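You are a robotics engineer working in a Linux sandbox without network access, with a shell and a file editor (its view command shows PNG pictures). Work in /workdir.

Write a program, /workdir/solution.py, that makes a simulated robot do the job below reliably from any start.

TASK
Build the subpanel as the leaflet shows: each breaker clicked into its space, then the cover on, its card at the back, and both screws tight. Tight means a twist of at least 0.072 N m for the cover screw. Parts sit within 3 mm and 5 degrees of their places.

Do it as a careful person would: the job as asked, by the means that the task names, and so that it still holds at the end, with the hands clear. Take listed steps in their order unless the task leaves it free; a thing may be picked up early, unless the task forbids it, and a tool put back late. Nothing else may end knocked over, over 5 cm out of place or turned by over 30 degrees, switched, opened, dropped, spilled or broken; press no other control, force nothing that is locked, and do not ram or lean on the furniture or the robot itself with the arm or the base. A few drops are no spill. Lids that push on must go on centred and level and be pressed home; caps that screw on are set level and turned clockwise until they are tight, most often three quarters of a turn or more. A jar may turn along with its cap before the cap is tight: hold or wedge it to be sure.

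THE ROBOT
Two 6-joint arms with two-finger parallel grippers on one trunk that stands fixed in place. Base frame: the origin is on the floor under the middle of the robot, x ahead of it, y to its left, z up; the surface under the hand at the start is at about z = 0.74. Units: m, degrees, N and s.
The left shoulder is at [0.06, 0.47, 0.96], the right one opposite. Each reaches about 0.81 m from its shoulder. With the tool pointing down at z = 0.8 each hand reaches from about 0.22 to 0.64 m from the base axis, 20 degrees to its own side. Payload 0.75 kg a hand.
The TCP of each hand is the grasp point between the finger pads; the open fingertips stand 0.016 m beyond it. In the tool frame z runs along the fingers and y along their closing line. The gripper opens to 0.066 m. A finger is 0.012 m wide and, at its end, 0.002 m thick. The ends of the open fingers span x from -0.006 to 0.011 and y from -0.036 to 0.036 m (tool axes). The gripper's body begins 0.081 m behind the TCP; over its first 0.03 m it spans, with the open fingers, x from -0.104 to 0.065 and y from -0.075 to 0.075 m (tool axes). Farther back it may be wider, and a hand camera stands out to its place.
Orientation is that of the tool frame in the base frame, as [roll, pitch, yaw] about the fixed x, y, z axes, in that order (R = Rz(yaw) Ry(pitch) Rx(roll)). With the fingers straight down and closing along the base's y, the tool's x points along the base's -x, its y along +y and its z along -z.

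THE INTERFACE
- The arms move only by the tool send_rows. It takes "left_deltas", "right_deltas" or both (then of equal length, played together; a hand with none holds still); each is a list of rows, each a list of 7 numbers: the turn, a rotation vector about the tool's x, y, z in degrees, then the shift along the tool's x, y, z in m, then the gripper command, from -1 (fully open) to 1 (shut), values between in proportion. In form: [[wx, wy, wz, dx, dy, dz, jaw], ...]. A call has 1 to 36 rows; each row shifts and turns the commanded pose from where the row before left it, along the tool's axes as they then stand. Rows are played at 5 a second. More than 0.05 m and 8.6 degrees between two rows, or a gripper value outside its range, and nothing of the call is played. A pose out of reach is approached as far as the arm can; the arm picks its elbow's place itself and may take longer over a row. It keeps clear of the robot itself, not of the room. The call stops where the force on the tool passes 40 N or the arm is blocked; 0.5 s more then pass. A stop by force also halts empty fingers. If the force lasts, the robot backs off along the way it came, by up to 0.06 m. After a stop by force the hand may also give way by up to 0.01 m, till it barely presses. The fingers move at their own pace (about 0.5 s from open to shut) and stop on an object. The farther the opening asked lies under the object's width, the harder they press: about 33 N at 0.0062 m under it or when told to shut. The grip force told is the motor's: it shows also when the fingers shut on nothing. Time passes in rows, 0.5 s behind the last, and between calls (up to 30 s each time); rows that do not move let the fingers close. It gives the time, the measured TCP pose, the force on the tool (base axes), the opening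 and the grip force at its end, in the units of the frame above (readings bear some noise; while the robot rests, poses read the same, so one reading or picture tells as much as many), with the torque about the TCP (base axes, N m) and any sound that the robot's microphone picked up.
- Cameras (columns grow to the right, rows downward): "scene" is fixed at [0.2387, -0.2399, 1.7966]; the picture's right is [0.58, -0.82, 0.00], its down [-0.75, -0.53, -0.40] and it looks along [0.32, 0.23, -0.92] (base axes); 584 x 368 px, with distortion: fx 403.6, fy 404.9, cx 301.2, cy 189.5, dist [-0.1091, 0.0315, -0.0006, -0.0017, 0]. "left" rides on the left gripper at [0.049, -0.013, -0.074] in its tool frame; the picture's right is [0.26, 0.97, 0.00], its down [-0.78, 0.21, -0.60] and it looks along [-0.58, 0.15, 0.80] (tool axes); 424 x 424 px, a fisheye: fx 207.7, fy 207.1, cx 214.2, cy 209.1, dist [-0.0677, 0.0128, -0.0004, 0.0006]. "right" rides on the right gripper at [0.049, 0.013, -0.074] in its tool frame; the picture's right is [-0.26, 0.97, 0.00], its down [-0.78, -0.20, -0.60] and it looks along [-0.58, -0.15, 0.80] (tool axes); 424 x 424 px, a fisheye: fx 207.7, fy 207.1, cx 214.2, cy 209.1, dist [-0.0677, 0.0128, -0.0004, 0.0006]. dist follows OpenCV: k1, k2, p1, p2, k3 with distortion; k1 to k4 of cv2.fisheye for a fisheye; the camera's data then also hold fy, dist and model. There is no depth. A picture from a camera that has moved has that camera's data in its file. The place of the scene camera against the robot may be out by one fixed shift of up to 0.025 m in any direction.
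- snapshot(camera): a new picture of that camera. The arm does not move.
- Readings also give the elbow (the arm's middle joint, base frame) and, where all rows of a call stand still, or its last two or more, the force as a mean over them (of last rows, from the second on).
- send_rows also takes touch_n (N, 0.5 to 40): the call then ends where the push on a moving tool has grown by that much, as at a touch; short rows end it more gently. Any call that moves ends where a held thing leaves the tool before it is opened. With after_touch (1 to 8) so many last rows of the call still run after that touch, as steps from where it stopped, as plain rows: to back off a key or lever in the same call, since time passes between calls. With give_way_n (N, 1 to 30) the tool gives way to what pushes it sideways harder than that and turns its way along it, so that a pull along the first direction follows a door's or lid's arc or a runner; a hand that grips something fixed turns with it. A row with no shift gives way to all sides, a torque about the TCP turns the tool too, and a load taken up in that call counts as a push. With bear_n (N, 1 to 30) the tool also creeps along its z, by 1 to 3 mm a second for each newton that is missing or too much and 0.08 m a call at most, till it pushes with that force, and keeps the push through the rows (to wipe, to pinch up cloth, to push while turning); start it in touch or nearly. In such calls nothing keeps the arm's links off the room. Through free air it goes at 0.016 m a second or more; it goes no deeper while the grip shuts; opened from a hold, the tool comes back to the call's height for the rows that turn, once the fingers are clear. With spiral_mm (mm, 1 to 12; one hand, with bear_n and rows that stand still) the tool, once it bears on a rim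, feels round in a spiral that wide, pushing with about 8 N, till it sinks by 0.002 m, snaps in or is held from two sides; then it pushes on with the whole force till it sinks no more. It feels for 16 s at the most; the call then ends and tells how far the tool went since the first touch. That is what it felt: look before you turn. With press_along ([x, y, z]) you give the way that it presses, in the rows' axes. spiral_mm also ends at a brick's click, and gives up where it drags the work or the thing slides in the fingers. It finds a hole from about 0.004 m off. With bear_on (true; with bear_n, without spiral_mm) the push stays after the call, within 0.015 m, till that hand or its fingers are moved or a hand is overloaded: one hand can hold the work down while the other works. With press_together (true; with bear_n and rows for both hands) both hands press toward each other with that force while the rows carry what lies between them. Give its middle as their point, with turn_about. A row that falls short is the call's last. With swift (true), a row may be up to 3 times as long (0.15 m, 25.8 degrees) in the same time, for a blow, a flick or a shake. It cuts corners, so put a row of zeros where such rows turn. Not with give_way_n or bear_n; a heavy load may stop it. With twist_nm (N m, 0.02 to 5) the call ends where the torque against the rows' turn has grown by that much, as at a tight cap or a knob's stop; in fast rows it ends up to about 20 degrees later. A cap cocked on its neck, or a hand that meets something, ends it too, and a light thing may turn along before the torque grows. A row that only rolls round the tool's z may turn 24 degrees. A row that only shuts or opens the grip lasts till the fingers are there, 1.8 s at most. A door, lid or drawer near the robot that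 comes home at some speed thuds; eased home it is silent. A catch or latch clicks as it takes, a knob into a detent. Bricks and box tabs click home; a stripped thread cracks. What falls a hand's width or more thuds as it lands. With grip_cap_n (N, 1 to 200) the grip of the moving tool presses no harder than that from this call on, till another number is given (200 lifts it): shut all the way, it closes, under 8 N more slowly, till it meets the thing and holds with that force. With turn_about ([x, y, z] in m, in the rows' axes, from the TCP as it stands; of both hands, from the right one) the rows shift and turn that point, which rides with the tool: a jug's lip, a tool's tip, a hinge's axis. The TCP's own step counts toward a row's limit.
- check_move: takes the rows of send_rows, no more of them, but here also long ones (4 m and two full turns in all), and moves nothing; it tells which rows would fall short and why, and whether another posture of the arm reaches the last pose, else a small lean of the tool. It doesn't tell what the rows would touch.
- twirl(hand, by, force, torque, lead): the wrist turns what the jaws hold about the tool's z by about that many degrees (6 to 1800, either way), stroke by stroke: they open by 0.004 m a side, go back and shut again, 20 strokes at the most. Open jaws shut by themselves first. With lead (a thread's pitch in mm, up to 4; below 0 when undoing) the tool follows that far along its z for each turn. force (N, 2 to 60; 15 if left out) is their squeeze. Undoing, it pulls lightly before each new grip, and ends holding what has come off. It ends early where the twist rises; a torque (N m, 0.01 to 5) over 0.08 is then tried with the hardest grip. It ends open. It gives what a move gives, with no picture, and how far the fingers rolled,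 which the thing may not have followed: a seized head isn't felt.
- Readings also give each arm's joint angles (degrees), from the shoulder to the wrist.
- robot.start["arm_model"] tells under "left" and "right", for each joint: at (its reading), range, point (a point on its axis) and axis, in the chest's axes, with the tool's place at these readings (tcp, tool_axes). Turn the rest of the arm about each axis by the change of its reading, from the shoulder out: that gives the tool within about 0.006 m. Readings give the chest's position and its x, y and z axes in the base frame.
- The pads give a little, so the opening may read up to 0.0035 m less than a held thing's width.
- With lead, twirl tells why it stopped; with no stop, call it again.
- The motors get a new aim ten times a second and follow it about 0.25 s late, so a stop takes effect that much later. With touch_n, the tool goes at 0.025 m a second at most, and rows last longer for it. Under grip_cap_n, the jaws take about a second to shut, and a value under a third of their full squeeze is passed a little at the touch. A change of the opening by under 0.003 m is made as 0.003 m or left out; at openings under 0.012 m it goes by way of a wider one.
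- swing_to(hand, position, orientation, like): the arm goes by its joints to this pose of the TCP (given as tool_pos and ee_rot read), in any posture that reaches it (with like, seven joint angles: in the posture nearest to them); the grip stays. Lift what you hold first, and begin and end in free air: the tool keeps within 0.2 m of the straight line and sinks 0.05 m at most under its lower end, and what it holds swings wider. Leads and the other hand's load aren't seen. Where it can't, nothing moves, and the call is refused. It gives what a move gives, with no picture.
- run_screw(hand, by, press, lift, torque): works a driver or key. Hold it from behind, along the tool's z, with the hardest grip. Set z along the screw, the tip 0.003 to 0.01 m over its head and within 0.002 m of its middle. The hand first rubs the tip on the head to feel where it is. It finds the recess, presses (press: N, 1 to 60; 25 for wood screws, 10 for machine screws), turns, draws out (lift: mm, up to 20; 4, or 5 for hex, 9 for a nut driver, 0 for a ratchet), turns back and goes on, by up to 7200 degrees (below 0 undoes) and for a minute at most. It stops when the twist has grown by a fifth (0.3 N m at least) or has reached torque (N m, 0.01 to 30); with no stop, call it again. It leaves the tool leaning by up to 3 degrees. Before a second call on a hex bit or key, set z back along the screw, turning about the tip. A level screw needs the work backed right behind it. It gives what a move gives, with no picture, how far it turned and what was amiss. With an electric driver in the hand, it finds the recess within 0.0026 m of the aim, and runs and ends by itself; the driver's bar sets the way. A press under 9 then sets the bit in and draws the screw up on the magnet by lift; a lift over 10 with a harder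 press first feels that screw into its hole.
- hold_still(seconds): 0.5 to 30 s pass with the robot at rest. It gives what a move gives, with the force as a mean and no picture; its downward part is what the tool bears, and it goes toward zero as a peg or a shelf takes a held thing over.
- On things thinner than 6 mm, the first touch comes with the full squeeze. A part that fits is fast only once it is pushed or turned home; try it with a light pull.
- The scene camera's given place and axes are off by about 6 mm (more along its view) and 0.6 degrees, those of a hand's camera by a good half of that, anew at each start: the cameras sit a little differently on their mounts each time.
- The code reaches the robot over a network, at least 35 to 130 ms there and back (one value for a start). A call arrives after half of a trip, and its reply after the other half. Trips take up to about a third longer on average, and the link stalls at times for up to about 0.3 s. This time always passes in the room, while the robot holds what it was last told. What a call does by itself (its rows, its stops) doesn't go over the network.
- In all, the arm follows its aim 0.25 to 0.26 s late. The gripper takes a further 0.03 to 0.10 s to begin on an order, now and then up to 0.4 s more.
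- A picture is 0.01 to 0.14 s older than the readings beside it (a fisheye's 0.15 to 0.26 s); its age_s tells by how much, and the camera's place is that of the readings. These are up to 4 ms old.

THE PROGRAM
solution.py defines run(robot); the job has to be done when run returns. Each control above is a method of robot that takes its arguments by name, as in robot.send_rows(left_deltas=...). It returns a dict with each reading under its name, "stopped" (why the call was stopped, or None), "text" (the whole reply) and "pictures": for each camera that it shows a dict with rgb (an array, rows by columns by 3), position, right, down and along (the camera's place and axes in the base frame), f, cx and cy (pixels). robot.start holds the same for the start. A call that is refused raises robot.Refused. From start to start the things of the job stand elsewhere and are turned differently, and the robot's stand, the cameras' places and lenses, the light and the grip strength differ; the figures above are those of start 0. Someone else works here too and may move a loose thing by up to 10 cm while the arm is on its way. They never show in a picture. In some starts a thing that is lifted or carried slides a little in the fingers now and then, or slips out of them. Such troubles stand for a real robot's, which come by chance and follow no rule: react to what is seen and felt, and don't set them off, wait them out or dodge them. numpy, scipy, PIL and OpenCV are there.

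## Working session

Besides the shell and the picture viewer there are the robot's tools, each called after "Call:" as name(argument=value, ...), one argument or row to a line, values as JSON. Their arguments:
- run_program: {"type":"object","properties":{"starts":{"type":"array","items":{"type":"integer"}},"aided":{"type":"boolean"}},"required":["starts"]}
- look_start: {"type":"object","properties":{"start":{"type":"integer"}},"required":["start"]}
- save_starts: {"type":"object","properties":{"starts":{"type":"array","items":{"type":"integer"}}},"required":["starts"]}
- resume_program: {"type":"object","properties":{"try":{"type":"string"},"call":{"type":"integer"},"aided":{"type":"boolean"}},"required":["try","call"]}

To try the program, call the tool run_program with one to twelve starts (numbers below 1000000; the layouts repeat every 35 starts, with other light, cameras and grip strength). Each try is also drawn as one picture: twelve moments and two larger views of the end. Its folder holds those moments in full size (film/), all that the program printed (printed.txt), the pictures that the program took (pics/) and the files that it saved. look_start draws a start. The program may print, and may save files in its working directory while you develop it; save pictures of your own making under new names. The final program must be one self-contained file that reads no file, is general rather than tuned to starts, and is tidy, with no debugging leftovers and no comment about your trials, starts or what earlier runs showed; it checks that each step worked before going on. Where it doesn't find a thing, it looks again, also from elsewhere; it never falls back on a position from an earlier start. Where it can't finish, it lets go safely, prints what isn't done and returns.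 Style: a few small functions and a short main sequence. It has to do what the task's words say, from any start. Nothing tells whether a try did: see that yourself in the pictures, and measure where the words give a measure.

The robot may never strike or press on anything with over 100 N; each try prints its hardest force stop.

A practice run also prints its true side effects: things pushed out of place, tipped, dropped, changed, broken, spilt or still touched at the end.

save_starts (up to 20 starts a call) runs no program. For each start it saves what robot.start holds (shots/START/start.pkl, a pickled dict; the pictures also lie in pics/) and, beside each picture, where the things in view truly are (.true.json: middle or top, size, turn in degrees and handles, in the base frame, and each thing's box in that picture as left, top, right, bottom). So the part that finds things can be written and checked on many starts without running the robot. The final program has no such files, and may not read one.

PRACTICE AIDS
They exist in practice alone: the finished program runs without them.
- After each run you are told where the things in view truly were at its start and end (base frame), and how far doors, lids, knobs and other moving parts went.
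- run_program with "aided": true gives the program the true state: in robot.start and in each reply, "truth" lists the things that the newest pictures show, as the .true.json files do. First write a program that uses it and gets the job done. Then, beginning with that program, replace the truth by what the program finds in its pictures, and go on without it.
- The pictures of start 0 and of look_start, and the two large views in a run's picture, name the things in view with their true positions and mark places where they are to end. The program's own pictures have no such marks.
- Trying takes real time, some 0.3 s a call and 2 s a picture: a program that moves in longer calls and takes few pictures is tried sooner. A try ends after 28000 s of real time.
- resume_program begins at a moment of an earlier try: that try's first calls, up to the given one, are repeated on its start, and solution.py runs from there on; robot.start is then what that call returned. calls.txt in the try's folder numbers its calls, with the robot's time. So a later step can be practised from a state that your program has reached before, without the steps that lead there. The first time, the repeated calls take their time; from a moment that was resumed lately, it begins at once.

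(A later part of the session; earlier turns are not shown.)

```bash
cd /workdir && f(){ awk -v a=$2 -v b=$3 '{n=substr($1,2)+0} n>=a&&n<=b' runs/052_start$1/log.txt | sed -E 's/ +/ /g; s/\[ /[/g; s/ [0-9]+s\]/]/; s/; the commanded.*//; s/array//g' | uniq -f1 | cut -c1-${4:-200}; }; f 125 90 560 700; echo; f 135 825 1010 300; echo; f 126 1295 1315
```

```text
[93] inspect screw 0.7872 [-10. 21. 0. -0. 0. -173.9] v0
[93] inspect screw 0.7872 [-10. 21. 0. -0. 0. -173.9] v1
[93] inspect screw 0.7872 [-10. 21. 0. -0. 0. -173.9] v2
[102] inspect screw 0.8203 [-1. -2.4 0. 0. 0. -5.8] v3
[102] inspect screw 0.8203 [-1. -2.4 0. 0. 0. -5.8] v4
[102] inspect screw 0.8203 [-1. -2.4 0. 0. 0. -5.8] v5
[102] surveyed ('box', ([0.567, -0.001, 0.778])) ('cover', ([0.645, 0.318, 0.755])) ('leaflet', ([0.852, -0.018, 0.874])) ('blue', ([0.38 , 0.389, 0.751])) ('red', ([0.414, 0.198, 0.752])) ('yellow', ([0.498, 0.324, 0.752])) ('red', ([0.529, -0.324, 0.753])) ('green', ([0.658, -0.232, 0.765])) ('blue', ([0.465, -0.204, 0.752])) ('red', ([0.414, -0.281, 0.781])) ('driver', ([0.42 , -0.024, 0.755])) ('stand', ([0.042, 0. , 0.78 ])) ('holder', ([0.595, -0.331, 0.75 ])) ('screw', ([0.733, -0.39 , 0.744])) ('screw', ([0.683, -0.324, 0.744]))
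[105] confirm blue 0.4888 [0.8 0.2 0.1 -0.1 -0.2 0.2] v6
[108] taken blue 0.0432 [-0.6 -0.7 -1.7 -0.3 0.1 0.2]
[111] held blue 0.8049 [-1.6 1.9 -1. 1.4 0.5 -0. ] v7
[116] confirm blue 0.2487 [1.5 -1. 1.3 0.1 -0.1 -0.2] v8
[120] confirm driver 0.3456 [2.3 -0.9 -0.2 0. 0. 1.1] v9
[125] taken driver 0.0325 [0.2 -0.1 0.3 0. 0.2 0.1]
[127] held driver 0.6531 [-0.4 1.8 -7.1 2.7 -3.4 -1.1] v10
[134] confirm driver 0.3955 [-0.1 -2.6 -0.3 0. -0. 0.7] v11
[138] confirm box 0.5258 [-0.7 0.4 -0.5 -0. -0.1 -0.1] v12
[142] drag lead [-0.02 -0.0161 0. ] [21.2 -0.23 -4.12]
[143] confirm box 0.499 [-1.9 -0.6 0.1 -0. -0.1 0.2] v13
[144] drag lead [-0.02 -0.02 0. ] [21.64 3.24 -5.88]
[145] confirm box 0.07 [0. 0. 0. 0. 0. 0.] v14
[148] SETBACK the box is not where it was
[237] inspect screw 0.8198 [-9.4 21.2 0. -0. 0. -175.4] v15
[237] inspect screw 0.8198 [-9.4 21.2 0. -0. 0. -175.4] v16
[237] inspect screw 0.8198 [-9.4 21.2 0. -0. 0. -175.4] v17
[246] inspect screw 0.8574 [1.2 -2.4 0. 0. 0. -4.8] v18
[246] inspect screw 0.8574 [1.2 -2.4 0. 0. 0. -4.8] v19
[246] inspect screw 0.8574 [1.2 -2.4 0. 0. 0. -4.8] v20
[246] surveyed ('box', ([0.432, -0.025, 0.778])) ('cover', ([0.645, 0.318, 0.755])) ('leaflet', ([0.852, -0.02 , 0.874])) ('blue', ([0.38 , 0.389, 0.752])) ('yellow', ([0.498, 0.324, 0.752])) ('green', ([0.658, -0.232, 0.766])) ('red', ([0.529, -0.324, 0.753])) ('red', ([0.413, 0.198, 0.752])) ('red', ([0.415, -0.281, 0.781])) ('blue', ([0.401, -0.381, 0.781])) ('driver', ([0.3 , -0.561, 0.756])) ('stand', ([0.042, 0. , 0.78 ])) ('holder', ([0.595, -0.331, 0.75 ])) ('screw', ([0.734, -0.39 , 0.744])) ('screw', ([0.683, -0.324, 0.744]))
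[250] confirm box 0.5302 [-1.5 -0.2 -0.3 -0.2 0. 0.1] v21
[255] drag lead [-0.0166 -0.0093 -0. ] [14.15 4.42 -5.58]
[256] confirm box 0.5301 [-1.6 4.2 0.6 -0. -0.2 3. ] v22
[257] drag lead [-0.02 -0.0117 0. ] [11.8 16.52 3.92]
[258] confirm box 0.5538 [-0.6 1.1 0.7 -0. -0.3 -0.3] v23
[259] drag lead [-0.02 -0.0067 0. ] [9.82 10.53 3.76]
[260] confirm box 0.5722 [0.2 3.1 0.8 -0. -0.3 1.4] v24
[261] drag lead [-0.0151 -0.0057 0. ] [13.39 -7.08 -5.16]
[262] confirm box 0.4229 [1. -1.4 1.2 0. -0.4 -1.4] v25
[263] drag lead [-0.0116 -0.005 0. ] [4.96 9.09 0.03]
[264] confirm box 0.4478 [-0. -0.1 1.1 -0.1 -0.4 0.5] v26
[265] drag lead [-0.009 -0.0044 0. ] [4.11 7.73 0.4 ]
[266] confirm box 0.4784 [0. 0.5 1. -0.1 -0.4 0.3] v27
[267] drag lead [-0.0074 -0.004 0. ] [1.59 11.07 1.81]
[268] confirm box 0.4499 [0.2 0.6 1. -0. -0.4 0.2] v28
[269] drag lead [-0.0062 -0.0037 0. ] [0.36 13.24 1.76]
[270] confirm box 0.4988 [-0.1 0.1 1.1 -0.1 -0.3 0.3] v29
[274] confirm box 0.5884 [-0.1 0.3 -0.2 -0. 0.1 0.2] v30
[284] inspect screw 0.8143 [0.4 0.1 0. 0. 0. -0.4] v31
[284] inspect screw 0.8143 [0.4 0.1 0. 0. 0. -0.4] v32
[284] inspect screw 0.8143 [0.4 0.1 0. 0. 0. -0.4] v33
[291] pinched screw 0.0081 v34
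[292] taken screw 0.0081 [-0.6 -1.7 -17.2 -0.3 0.3 -0.2]
[309] inspect screw 0.7633 [-4. -0.8 0. -0. 0. 9.2] v35
[309] inspect screw 0.7633 [-4. -0.8 0. -0. 0. 9.2] v36
[309] inspect screw 0.7633 [-4. -0.8 0. -0. 0. 9.2] v37
[313] confirm red 0.6836 [-0.2 -1.2 0.4 -0. -0.1 -0.5] v38
[319] taken red 0.0432 [-1.1 0.1 -0.9 0.3 0. 0.2]
[322] held red 0.8146 [0.1 -0.4 0.6 -3.1 1.3 1.3] v39
[327] confirm red 0.5522 [2.8 -0.4 1.3 -0.3 -0. -0.3] v40
[330] confirm green 0.6846 [-0. -0.5 0.2 -0.1 0.1 -0. ] v41
[335] blocked [-8.7849 1.2555 -16.3657 -1.5878 1.6697 0.0971] [9.06 -4.03 20.1 ]
[336] SETBACK something is in the right hand's way
[425] inspect screw 0.7719 [-8.4 23.9 0. -0. 0. -163.8] v42
[425] inspect screw 0.7719 [-8.4 23.9 0. -0. 0. -163.8] v43
[425] inspect screw 0.7719 [-8.4 23.9 0. -0. 0. -163.8] v44
[435] inspect screw 0.7631 [-9. 20.6 0. 0. -0. -172.8] v45
[435] inspect screw 0.7631 [-9. 20.6 0. 0. -0. -172.8] v46
[435] inspect screw 0.7631 [-9. 20.6 0. 0. -0. -172.8] v47
[435] surveyed ('box', ([0.322, -0.071, 0.778])) ('cover', ([0.645, 0.318, 0.755])) ('leaflet', ([0.852, -0.018, 0.875])) ('blue', ([0.38 , 0.389, 0.751])) ('green', ([0.66 , -0.226, 0.765])) ('yellow', ([0.497, 0.324, 0.752])) ('red', ([0.414, 0.198, 0.752])) ('blue', ([0.401, -0.382, 0.782])) ('red', ([0.414, -0.281, 0.782])) ('red', ([0.543, -0.458, 0.782])) ('driver', ([0.299, -0.562, 0.755])) ('stand', ([0.042, 0. , 0.78 ])) ('holder', ([0.595, -0.331, 0.75 ])) ('screw', ([0.733, -0.39 , 0.744])) ('screw', ([0.437, -0.52 , 0.744]))
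[438] confirm green 0.735 [0.2 -0.9 0.3 -0.1 0.1 0.7] v48
[443] blocked [-8.1768 -0.1252 -17.209 -0.9524 2.8187 0.5142] [13.53 1.62 20.32]
[444] SETBACK something is in the right hand's way
[533] inspect screw 0.7451 [-9.7 18.9 0. 0. -0. -175.2] v49
[533] inspect screw 0.7451 [-9.7 18.9 0. 0. -0. -175.2] v50
[533] inspect screw 0.7451 [-9.7 18.9 0. 0. -0. -175.2] v51
[543] inspect screw 0.7949 [-6.8 22.8 0. -0. 0. -163.7] v52
[543] inspect screw 0.7949 [-6.8 22.8 0. -0. 0. -163.7] v53
[543] inspect screw 0.7949 [-6.8 22.8 0. -0. 0. -163.7] v54
[543] surveyed ('box', ([0.322, -0.071, 0.779])) ('cover', ([0.645, 0.319, 0.755])) ('leaflet', ([0.852, -0.018, 0.875])) ('blue', ([0.38 , 0.389, 0.751])) ('red', ([0.413, 0.198, 0.752])) ('yellow', ([0.497, 0.324, 0.752])) ('green', ([0.66 , -0.225, 0.765])) ('red', ([0.415, -0.281, 0.782])) ('blue', ([0.401, -0.381, 0.781])) ('red', ([0.543, -0.458, 0.782])) ('driver', ([0.3 , -0.562, 0.755])) ('stand', ([0.042, 0. , 0.78 ])) ('holder', ([0.595, -0.332, 0.75 ])) ('screw', ([0.437, -0.521, 0.744])) ('screw', ([0.734, -0.39 , 0.744]))
[546] confirm green 0.7429 [-0.3 -0.4 0.1 -0.2 -0. -0.3] v55
[550] taken green 0.0612 [-0.4 -0. -0.6 -0.1 -0.5 0.2]
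[551] !! send_rows stopped in row 3 (right hand): the force on the tool passed its limit at 40 N (the readings are from after the stop)
[551] SETBACK the right arm was stopped on its way
[556] held green 0.8518 [-0.2 0.3 -2.4 0.1 -2.4 0.3] v56

[830] run down screw 899.2845 v154
[830] CHECKPOINT in-1
[833] confirm box 0.6855 [0.7 0.6 -0.4 0.1 0. 0.1] v155
[835] confirm box 0.6617 [-0. -0.2 -0. -0. -0. -0.1] v156
[844] twirl [0.3 -1.5 -0.1] 0.0 None [0.4 -1.7 -0.2] 0.0 
[848] confirm box 0.6513 [-0. 0.2 0.1 0. -0. -0. ] v157
[858] twirl [0.7 -1.1 -0.3] 0.0 None [0.9 -1.2 -0.4] -0.07 
[862] confirm box 0.6532 [0. -0.2 -0. -0. 0. 0. ] v158
[871] twirl [-0.5 1.9 0.6] 0.0 None [-1. 2.1 0.3] 0.04 
[875] confirm box 0.6233 [0.1 0.2 0.1 0. -0. -0. ] v159
[881] twirl [-0.6 0.5 -1.5] 0.0 None [-0.8 1. -1.7] 0.03 
[886] run down screw 0 v160
[886] SETBACK no screw can be taken
[977] inspect screw 0.5481 [0.9 1.2 0. -0. -0. 1.8] v161
[977] inspect screw 0.5481 [0.9 1.2 0. -0. -0. 1.8] v162
[977] inspect screw 0.5481 [0.9 1.2 0. -0. -0. 1.8] v163
[977] surveyed ('box', ([0.329, -0.169, 0.788])) ('leaflet', ([0.841, -0.029, 0.874])) ('driver', ([0.274, -0.496, 0.752])) ('stand', ([0.042, 0. , 0.78 ])) ('holder', ([0.603, -0.286, 0.75 ])) ('screw', ([0.581, -0.168, 0.744]))
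[987] inspect screw 0.5897 [-0.2 0.1 0. -0. 0. -0.1] v164
[987] inspect screw 0.5897 [-0.2 0.1 0. -0. 0. -0.1] v165
[987] inspect screw 0.5897 [-0.2 0.1 0. -0. 0. -0.1] v166
[997] pinched screw 0.0078 v167
[998] taken screw 0.0078 [-0.4 1.3 -17.9 0.5 -0.1 0.2]

[1305] feel -0.8,-1.7,4.8/1.4 -0.3,-1.0,3.6/1.5 -0.8,0.6,2.0/1.1 -1.2,0.7,1.2/0.5 -0.7,1.0,0.5/0.9 -0.4,0.7,0.5/1.6 -0.6,0.5,-0.4/2.2 -0.4,0.5,-0.8/1.6 -0.1,0.6,-1.4/0.5 -0.3,0.9,-1.8/0.9 -0.5,1.0,-2.
[1307] !! send_rows stopped in row 1 (right hand): the force on the tool passed its limit at 56 N (the readings are from after the stop)
[1309] entered screw v173
[1315] confirm box 0.6632 [-0. -0.4 0.3 -0. -0.2 -2.2] v174
```

```bash
cd /workdir && wc -l src/*.py && cat src/a_geom.py src/b_arm.py
```

```text
   194 src/a_geom.py
   190 src/b_arm.py
   113 src/c_calib.py
   158 src/d_shapes.py
    84 src/e_fit.py
   267 src/f_find.py
    92 src/f_hunt.py
   204 src/g_plan.py
   311 src/h_act.py
   214 src/i_arrange.py
    76 src/j_breakers.py
   134 src/k_cover.py
   144 src/l_screws.py
   236 src/m_driver.py
    18 src/n_main.py
     7 src/z_dev.py
  2442 total
import collections
import contextlib
import copy
import functools
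import itertools

import cv2
import numpy as np
from scipy.spatial import ConvexHull
from scipy.spatial.transform import Rotation

inv, norm = np.linalg.inv, np.linalg.norm
X, Y, Z = np.eye(3)
BENCH = 0.74
HANDS = ("left", "right")


# ---------------------------------------------------------------- frames

def rot(axis, degrees):
    x, y, z = axis
    c, s = np.cos(np.radians(degrees)), np.sin(np.radians(degrees))
    cross = np.array([[0, -z, y], [z, 0, -x], [-y, x, 0]])
    return np.eye(3) + s * cross + (1 - c) * cross @ cross


def turn(vector):
    """The rotation for a rotation vector in degrees."""
    angle = norm(vector)
    return rot(np.asarray(vector) / angle, angle) if angle > 1e-9 else np.eye(3)


def rotvec(R):
    return Rotation.from_matrix(R[:3, :3]).as_rotvec(degrees=True)


def frame(R=np.eye(3), p=(0, 0, 0)):
    M = np.eye(4)
    M[:3, :3], M[:3, 3] = R, p
    return M


def shift(x, y, z):
    return frame(p=(x, y, z))


def apply(M, points):
    return np.asarray(points) @ M[:3, :3].T + M[:3, 3]


def unit(v):
    return v / norm(v, axis=-1, keepdims=True)


def wrap(degrees):
    return (degrees + 180) % 360 - 180


def heading(v):
    return np.degrees(np.arctan2(v[1], v[0]))


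def gap(A, B):
    """Shift (m) and turn (degrees) that take frame A to frame B, in base axes."""
    return np.r_[B[:3, 3] - A[:3, 3], rotvec(B[:3, :3] @ A[:3, :3].T)]


def lifted(M, height):
    return shift(0, 0, height) @ M


def levelled(M, height):
    return frame(rot(Z, heading(M[:3, 0])), [*M[:2, 3], height])


def nudged(M, step):
    return frame(turn(step[3:]) @ M[:3, :3], M[:3, 3] + step[:3])


# ---------------------------------------------------------------- arm kinematics

SHOULDER = {"left": np.array([0.06, 0.47, 0.96]), "right": np.array([0.06, -0.47, 0.96])}
UPPER, FORE, WRIST = np.array([0.0595, 0, 0.3]), 0.3, 0.1997
DOWN = np.diag([-1.0, 1.0, -1.0])


def links(hand, q):
    """Elbow, wrist and tool frame for six joint angles."""
    R = rot(Z, q[0]) @ rot(Y, q[1])
    elbow = SHOULDER[hand] + R @ UPPER
    R = R @ rot(Y, q[2])
    wrist = elbow + FORE * R[:, 2]
    R = R @ rot(Z, q[3]) @ rot(Y, q[4]) @ rot(Z, q[5])
    return elbow, wrist, frame(R, wrist + WRIST * R[:, 2])


def forward(hand, q):
    return links(hand, q)[2]


def stretch(hand, M):
    return norm(M[:3, 3] - WRIST * M[:3, 2] - SHOULDER[hand])


def inverse(hand, M):
    """Joint angles for a tool frame, elbow up and wrist bent downward."""
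    w = M[:3, 3] - WRIST * M[:3, 2] - SHOULDER[hand]
    upper, offset = norm(UPPER), np.arctan2(UPPER[0], UPPER[2])
    bend = np.arccos(np.clip((w @ w - upper ** 2 - FORE ** 2) / (2 * upper * FORE), -1, 1))
    lift = np.arctan2(norm(w[:2]), w[2]) - np.arctan2(FORE * np.sin(bend), upper + FORE * np.cos(bend))
    q = np.array([heading(w), np.degrees(lift - offset), np.degrees(bend + offset)])
    R = (rot(Z, q[0]) @ rot(Y, q[1] + q[2])).T @ M[:3, :3]
    return np.r_[q, heading(R[:, 2]), np.degrees(np.arccos(np.clip(R[2, 2], -1, 1))),
                 heading([-R[2, 0], R[2, 1]])]


def pointing(hand, p, lean=0, side=0, roll=0):
    """A tool frame at p that points down, leaning away from the shoulder and sideways."""
    away = heading(np.asarray(p) - SHOULDER[hand])
    return frame(rot(Z, away) @ rot(Y, -lean) @ rot(X, side) @ DOWN @ rot(Z, roll), p)


# ---------------------------------------------------------------- pictures

class View:
    """A hand camera's picture with the camera's frame (x right, y down, z along the view)."""

    def __init__(self, picture, hand, q, opening):
        self.rgb, self.hand, self.q, self.opening = picture["rgb"], hand, q, opening
        self.focal = np.array([picture["f"], picture["fy"]])
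        self.centre = np.array([picture["cx"], picture["cy"]])
        self.dist = picture["dist"]
        self.camera = self.tool = None

    def tones(self):
        """The picture's tones, balanced so that its wood looks as usual."""
        wood = self.rgb[wooden(self.rgb)]
        usual = wood[wood.sum(1) >= np.median(wood.sum(1))] if len(wood) > 2000 else [PAINTS["wood"]]
        return tone(self.rgb * (PAINTS["wood"] / np.median(usual, axis=0)))

    def clear(self):
        """Where the picture shows the room and not the hand."""
        rays = self.rays(np.stack(np.meshgrid(*[np.arange(1.5, n, 4) for n in self.rgb.shape[1::-1]]), -1))
        clear = trace(self, rays.reshape(-1, 3), [])[1].reshape(rays.shape[:2]) != HIDDEN
        return cv2.resize(cv2.erode(clear.astype(np.uint8), np.ones((3, 3))), self.rgb.shape[1::-1])

    def metal(self):
        """How much less warm than the wood around it each pixel is, from 0 to 1."""
        rgb = cv2.GaussianBlur(self.rgb, (0, 0), 0.6).astype(np.float32)
        warmth = (rgb[..., 0] - rgb[..., 2]) / (rgb.sum(-1) + 10)
        usual = cv2.medianBlur(np.uint8(np.clip(warmth * 500, 10, 255)), 41) / 500
        return np.float32(np.clip((0.85 - warmth / usual) / 0.5, 0, 1))

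    def bent(self, angle):
        k, a2 = self.dist, angle * angle
        return 1 + a2 * (k[0] + a2 * (k[1] + a2 * (k[2] + a2 * k[3])))

    def pixels(self, points):
        c = (points - self.camera[:3, 3]) @ self.camera[:3, :3]
        r = np.hypot(c[..., 0], c[..., 1]) + 1e-12
        angle = np.arctan2(r, c[..., 2])
        scale = angle * self.bent(np.minimum(angle, 1.5)) / r
        return c[..., :2] * scale[..., None] * self.focal + self.centre

    def rays(self, pixels):
        xy = (pixels - self.centre) / self.focal
        r = angle = norm(xy, axis=-1, keepdims=True) + 1e-12
        for _ in range(8):
            angle = r / self.bent(angle)
        return np.concatenate([xy / r * np.sin(angle), np.cos(angle)], -1) @ self.camera[:3, :3].T

    def on_plane(self, pixels, height):
        d = self.rays(pixels)
        return self.camera[:3, 3] + d * (height - self.camera[2, 3]) / np.minimum(d[..., 2:], -1e-3)


def camera_frame(picture):
    axes = np.array([picture["right"], picture["down"], picture["along"]]).T
    return frame(Rotation.from_matrix(axes).as_matrix(), picture["position"])


def sample(image, pixels, method=cv2.INTER_LINEAR):
    uv = np.asarray(pixels, np.float32)
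    values = cv2.remap(image, uv.reshape(-1, uv.shape[-2] if uv.ndim > 2 else 1, 2), None, method)
    return values.reshape(uv.shape[:-1] + image.shape[2:])


def grid(x0, x1, y0, y1, cell, height=BENCH):
    x, y = np.meshgrid(np.arange(x0, x1, cell), np.arange(y0, y1, cell), indexing="ij")
    return np.stack([x, y, np.full_like(x, height)], -1)



# ---------------------------------------------------------------- arm control

OPEN = 0.066
POSE_WEIGHT = np.array([1000, 1000, 700, 0.5, 0.5, 0.6])
SWING, LIFT, ROLL = np.eye(6)[[0, 1, 5]]
JOINT_SETS = np.array(list(itertools.product((0.0, 1.0), repeat=6)))[1:]
COMPLIANCE = np.array([0.3, 0.16, 0.14, 1.0, 1.0, 1.0])
JOINT_JUMP = np.array([0.06, 0.12, 0.14, 0.17, 0.25, 0.2])


def read_pose(reply, hand):
    angles = Rotation.from_euler("xyz", reply[hand + "_ee_rot"], degrees=True)
    return frame(angles.as_matrix(), reply[hand + "_tool_pos"])


def read_joints(reply, hand):
    return inverse(hand, read_pose(reply, hand))


def lag(hand, q, side, load):
    """How far a joint's command has to lead it, against gravity and friction, when it turns to that side."""
    elbow, wrist, tool = links(hand, q)
    out = rot(Z, q[0])[:, 0]
    masses = np.array([0.3 * SHOULDER[hand] + 0.7 * elbow, 0.45 * elbow + 0.55 * wrist,
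                       wrist + 0.075 * tool[:3, 2]]) @ out
    shoulder = np.array([7.5, 7.5, 7.5 + 2 * load]) @ (masses - SHOULDER[hand] @ out)
    forearm = 7.5 * np.sum(masses[1:] - elbow @ out)
    sag = np.array([0, -0.18 * shoulder, -0.12 * forearm, 0, 0, 0])
    return sag + side * np.array([0.2, 0.54 + 0.085 * abs(shoulder), 0.48, 0.26, 0.28, 0.24])


def between(A, B, step=0.01, degrees=3):
    """Frames on the straight way from A to B."""
    way = gap(A, B)
    count = int(max(norm(way[:3]) / step, norm(way[3:]) / degrees)) + 1
    return [nudged(A, way * k / count) for k in range(1, count + 1)]


class Arm:
    """One arm: `tool` is its true tool frame, `q` its joints as read and `command` what its motors were told."""

    def __init__(self, robot, hand):
        self.robot, self.hand, self.jaw, self.load, self.snaps, self.holding = robot, hand, -1.0, 0.0, 0, None
        self.mount = inv(read_pose(robot.start, hand)) @ camera_frame(robot.start["pictures"][hand])
        self.error, self.bias, self.side = np.zeros(12), np.zeros(6), np.ones(6)
        self.read(robot.start)
        self.command, self.unsure, self.parked, self.blocked = self.q, True, False, []
        self.carried, self.swivelled = (), False

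    def read(self, reply):
        self.reply = reply
        self.snaps += "snap" in reply["text"]
        self.q = read_joints(reply, self.hand)
        self.opening = reply[self.hand + "_width"]
        self.force = np.array(reply.get(self.hand + "_mean force", reply[self.hand + "_contact_force"]))
        self.twist = -read_pose(reply, self.hand)[:3, 2] @ reply[self.hand + "_torque"]

    @property
    def tool(self):
        return forward(self.hand, self.q + self.error[:6])

    def joints_for(self, M):
        return inverse(self.hand, M) - self.error[:6]

    def sync(self):
        """Sets the command outright, after a call that has changed it by an unknown amount."""
        self.command, self.unsure = self.q + lag(self.hand, self.q, self.side, self.load) + self.bias, False
        M = forward(self.hand, self.command)
        angles = Rotation.from_matrix(M[:3, :3]).as_euler("xyz", degrees=True)
        mirror = [-1, 1, 1, 1, -1, 1, -1] if self.hand == "left" else 1
        with contextlib.suppress(self.robot.Refused):
            self.read(self.robot.swing_to(hand=self.hand, position=M[:3, 3].tolist(), orientation=angles.tolist(),
                                          like=(np.insert(self.command, 2, 0) * mirror).tolist()))

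    def send(self, commands, **options):
        """Plays joint commands as rows; False if the call was stopped."""
        rows, last = [], forward(self.hand, self.command)
        for q in commands:
            for M in between(last, forward(self.hand, q), 0.048, 8.4):
                step, last = inv(last) @ M, M
                rows.append((np.r_[rotvec(step), step[:3, 3], self.jaw].tolist(), M))
        for first in range(0, len(rows), 36):
            steps, frames = zip(*rows[first:first + 36])
            try:
                self.read(self.robot.send_rows(**{self.hand + "_deltas": list(steps)}, **options))
            except self.robot.Refused as refusal:
                log("REFUSED", refusal)
                return False
            self.command = inverse(self.hand, frames[-1])
            if self.reply["stopped"] or "out of reach" in self.reply["text"]:
                self.command = self.q + lag(self.hand, self.q, self.side, self.load) + self.bias
                self.unsure = True
                return False
        return True

    def follow(self, path, extra=0.0, free=True, **options):
        """Takes the joints along a path. In free air it also learns what is left of their lag."""
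        commands, at, run = [self.command], self.q.copy(), np.zeros(6)
        for q in path:
            moving = abs(q - at) > 0.04
            side = np.where(moving, np.sign(q - at), self.side)
            run = run * (side == self.side) + moving * abs(q - at)
            at, self.side = np.where(moving, q, at), side
            commands.append(np.where(moving, q + lag(self.hand, q, side, self.load) + self.bias + extra, commands[-1]))
        done = self.send(commands[1:] + commands[-1:] * 2, **options)
        if done and free:
            self.bias += np.where(run > 0.5, 0.45, 0) * np.clip(at - self.q, -1, 1)
        return done

    def line(self, M, step=0.01, **options):
        """Goes straight to a tool frame. A long roll comes first, since its shorter way may lead past the wrist's end."""
        spin = self.joints_for(M)[5] - self.q[5]
        if abs(spin) > 120:
            self.follow([self.q + ROLL * angle for angle in np.linspace(0, spin, 9)[1:]])
        return self.follow([self.joints_for(F) for F in between(self.tool, M, step, 300 * step)], **options)

    def jacobian(self, point=np.eye(4)):
        """The shift (m) and turn of a point on the tool for a degree of each joint."""
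        moved = [forward(self.hand, self.q + self.error[:6] + step) for step in np.eye(6) * 0.01]
        return np.array([gap(self.tool @ point, M @ point) for M in moved]).T * 100

    def dip(self, way, slack=0.0, point=np.eye(4)):
        """Raises or lowers a point on the tool with the shoulder alone; gives by how much that joint fell short."""
        goal = self.q + LIFT * way / self.jacobian(point)[2, 1]
        self.follow(np.linspace(self.q, goal, 3)[1:], slack, free=False)
        return slack + LIFT * (goal - self.q)

    def above(self, M, height, point=np.eye(4)):
        """The tool frame at some height from which the shoulder alone leads down to M."""
        return forward(self.hand, inverse(self.hand, M) + LIFT * height / self.jacobian(point)[2, 1])

    def aim(self, M, heights, point, weight):
        """Comes down by these heights on a way that the shoulder alone will take on to M; gives that joint's slack."""
        for _ in range(3):
            self.line(self.above(M, heights[0], point), 0.006)
            slack, way = 0.0, self.jacobian(point)[:, 1]
            for height in heights[1:]:
                slack = self.dip(height + gap(self.tool @ point, M @ point)[2], slack, point)
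            aside = np.diag(weight) @ (np.eye(6) - np.outer(way / way[2], np.eye(6)[2]))
            self.settle(M, 0.6, 8, point, aside, JOINT_SETS[JOINT_SETS[:, 1] == 0])
            log("aimed", (aside @ gap(M @ point, self.tool @ point)).round(1), round(1000 * gap(M @ point, self.tool @ point)[2], 1), slack[1].round(2))
            if norm(aside[:2] @ gap(M @ point, self.tool @ point)) < 1.1:
                break
        return slack

    def press(self, path, force):
        """Aims at tool frames one after the other while it leans on with a force."""
        torque, commands, last = np.degrees(force @ self.jacobian()[:3]), [], self.q
        for M in path:
            q = self.joints_for(M)
            side = np.where(abs(q - last) > 0.1, np.sign(q - last), np.clip(torque, -1, 1))
            commands.append(q + lag(self.hand, q, side, self.load) + self.bias + COMPLIANCE * torque)
            last = q
        return self.send(commands + commands[-1:] * 2)

    def settle(self, M, within=0.8, tries=8, point=np.eye(4), weight=np.diag(POSE_WEIGHT), sets=JOINT_SETS):
        """Brings the tool to within so many mm of a frame, turning as few of the sticky joints as will do."""
        extra = np.zeros(6)
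        for _ in range(tries):
            miss = weight @ gap(self.tool @ point, M @ point)
            if norm(miss[:2]) < within and abs(miss[2]) < 1.5 * within and norm(miss[3:]) < max(0.8, within / 2):
                break
            J = weight @ self.jacobian(point)
            steps = np.linalg.pinv(J * sets[:, None, :]) @ miss
            cost = ((steps @ J.T - miss) ** 2).sum(1) + sets @ (JOINT_JUMP * norm(J, axis=0)) ** 2
            goal = self.q + steps[cost.argmin()]
            self.follow([goal], extra, free=False)
            extra += 0.6 * (goal - self.q) * sets[cost.argmin()]
        return norm(gap(self.tool, M)[:3]) * 1000

    def grip(self, opening, **options):
        self.jaw = 1 - 2 * opening / OPEN
        self.send([self.command] * 2, **options)
        return self.opening

    def picture(self):
        return self.robot.snapshot(camera=self.hand)["pictures"][self.hand]

    def view(self, picture):
        view = View(picture, self.hand, inverse(self.hand, camera_frame(picture) @ inv(self.mount)), self.opening)
        posed(view, self.mount, self.error)
        return view

    def rest(self):
        self.send([self.command] * 3)

    def look(self):
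        return self.view(self.picture())
```

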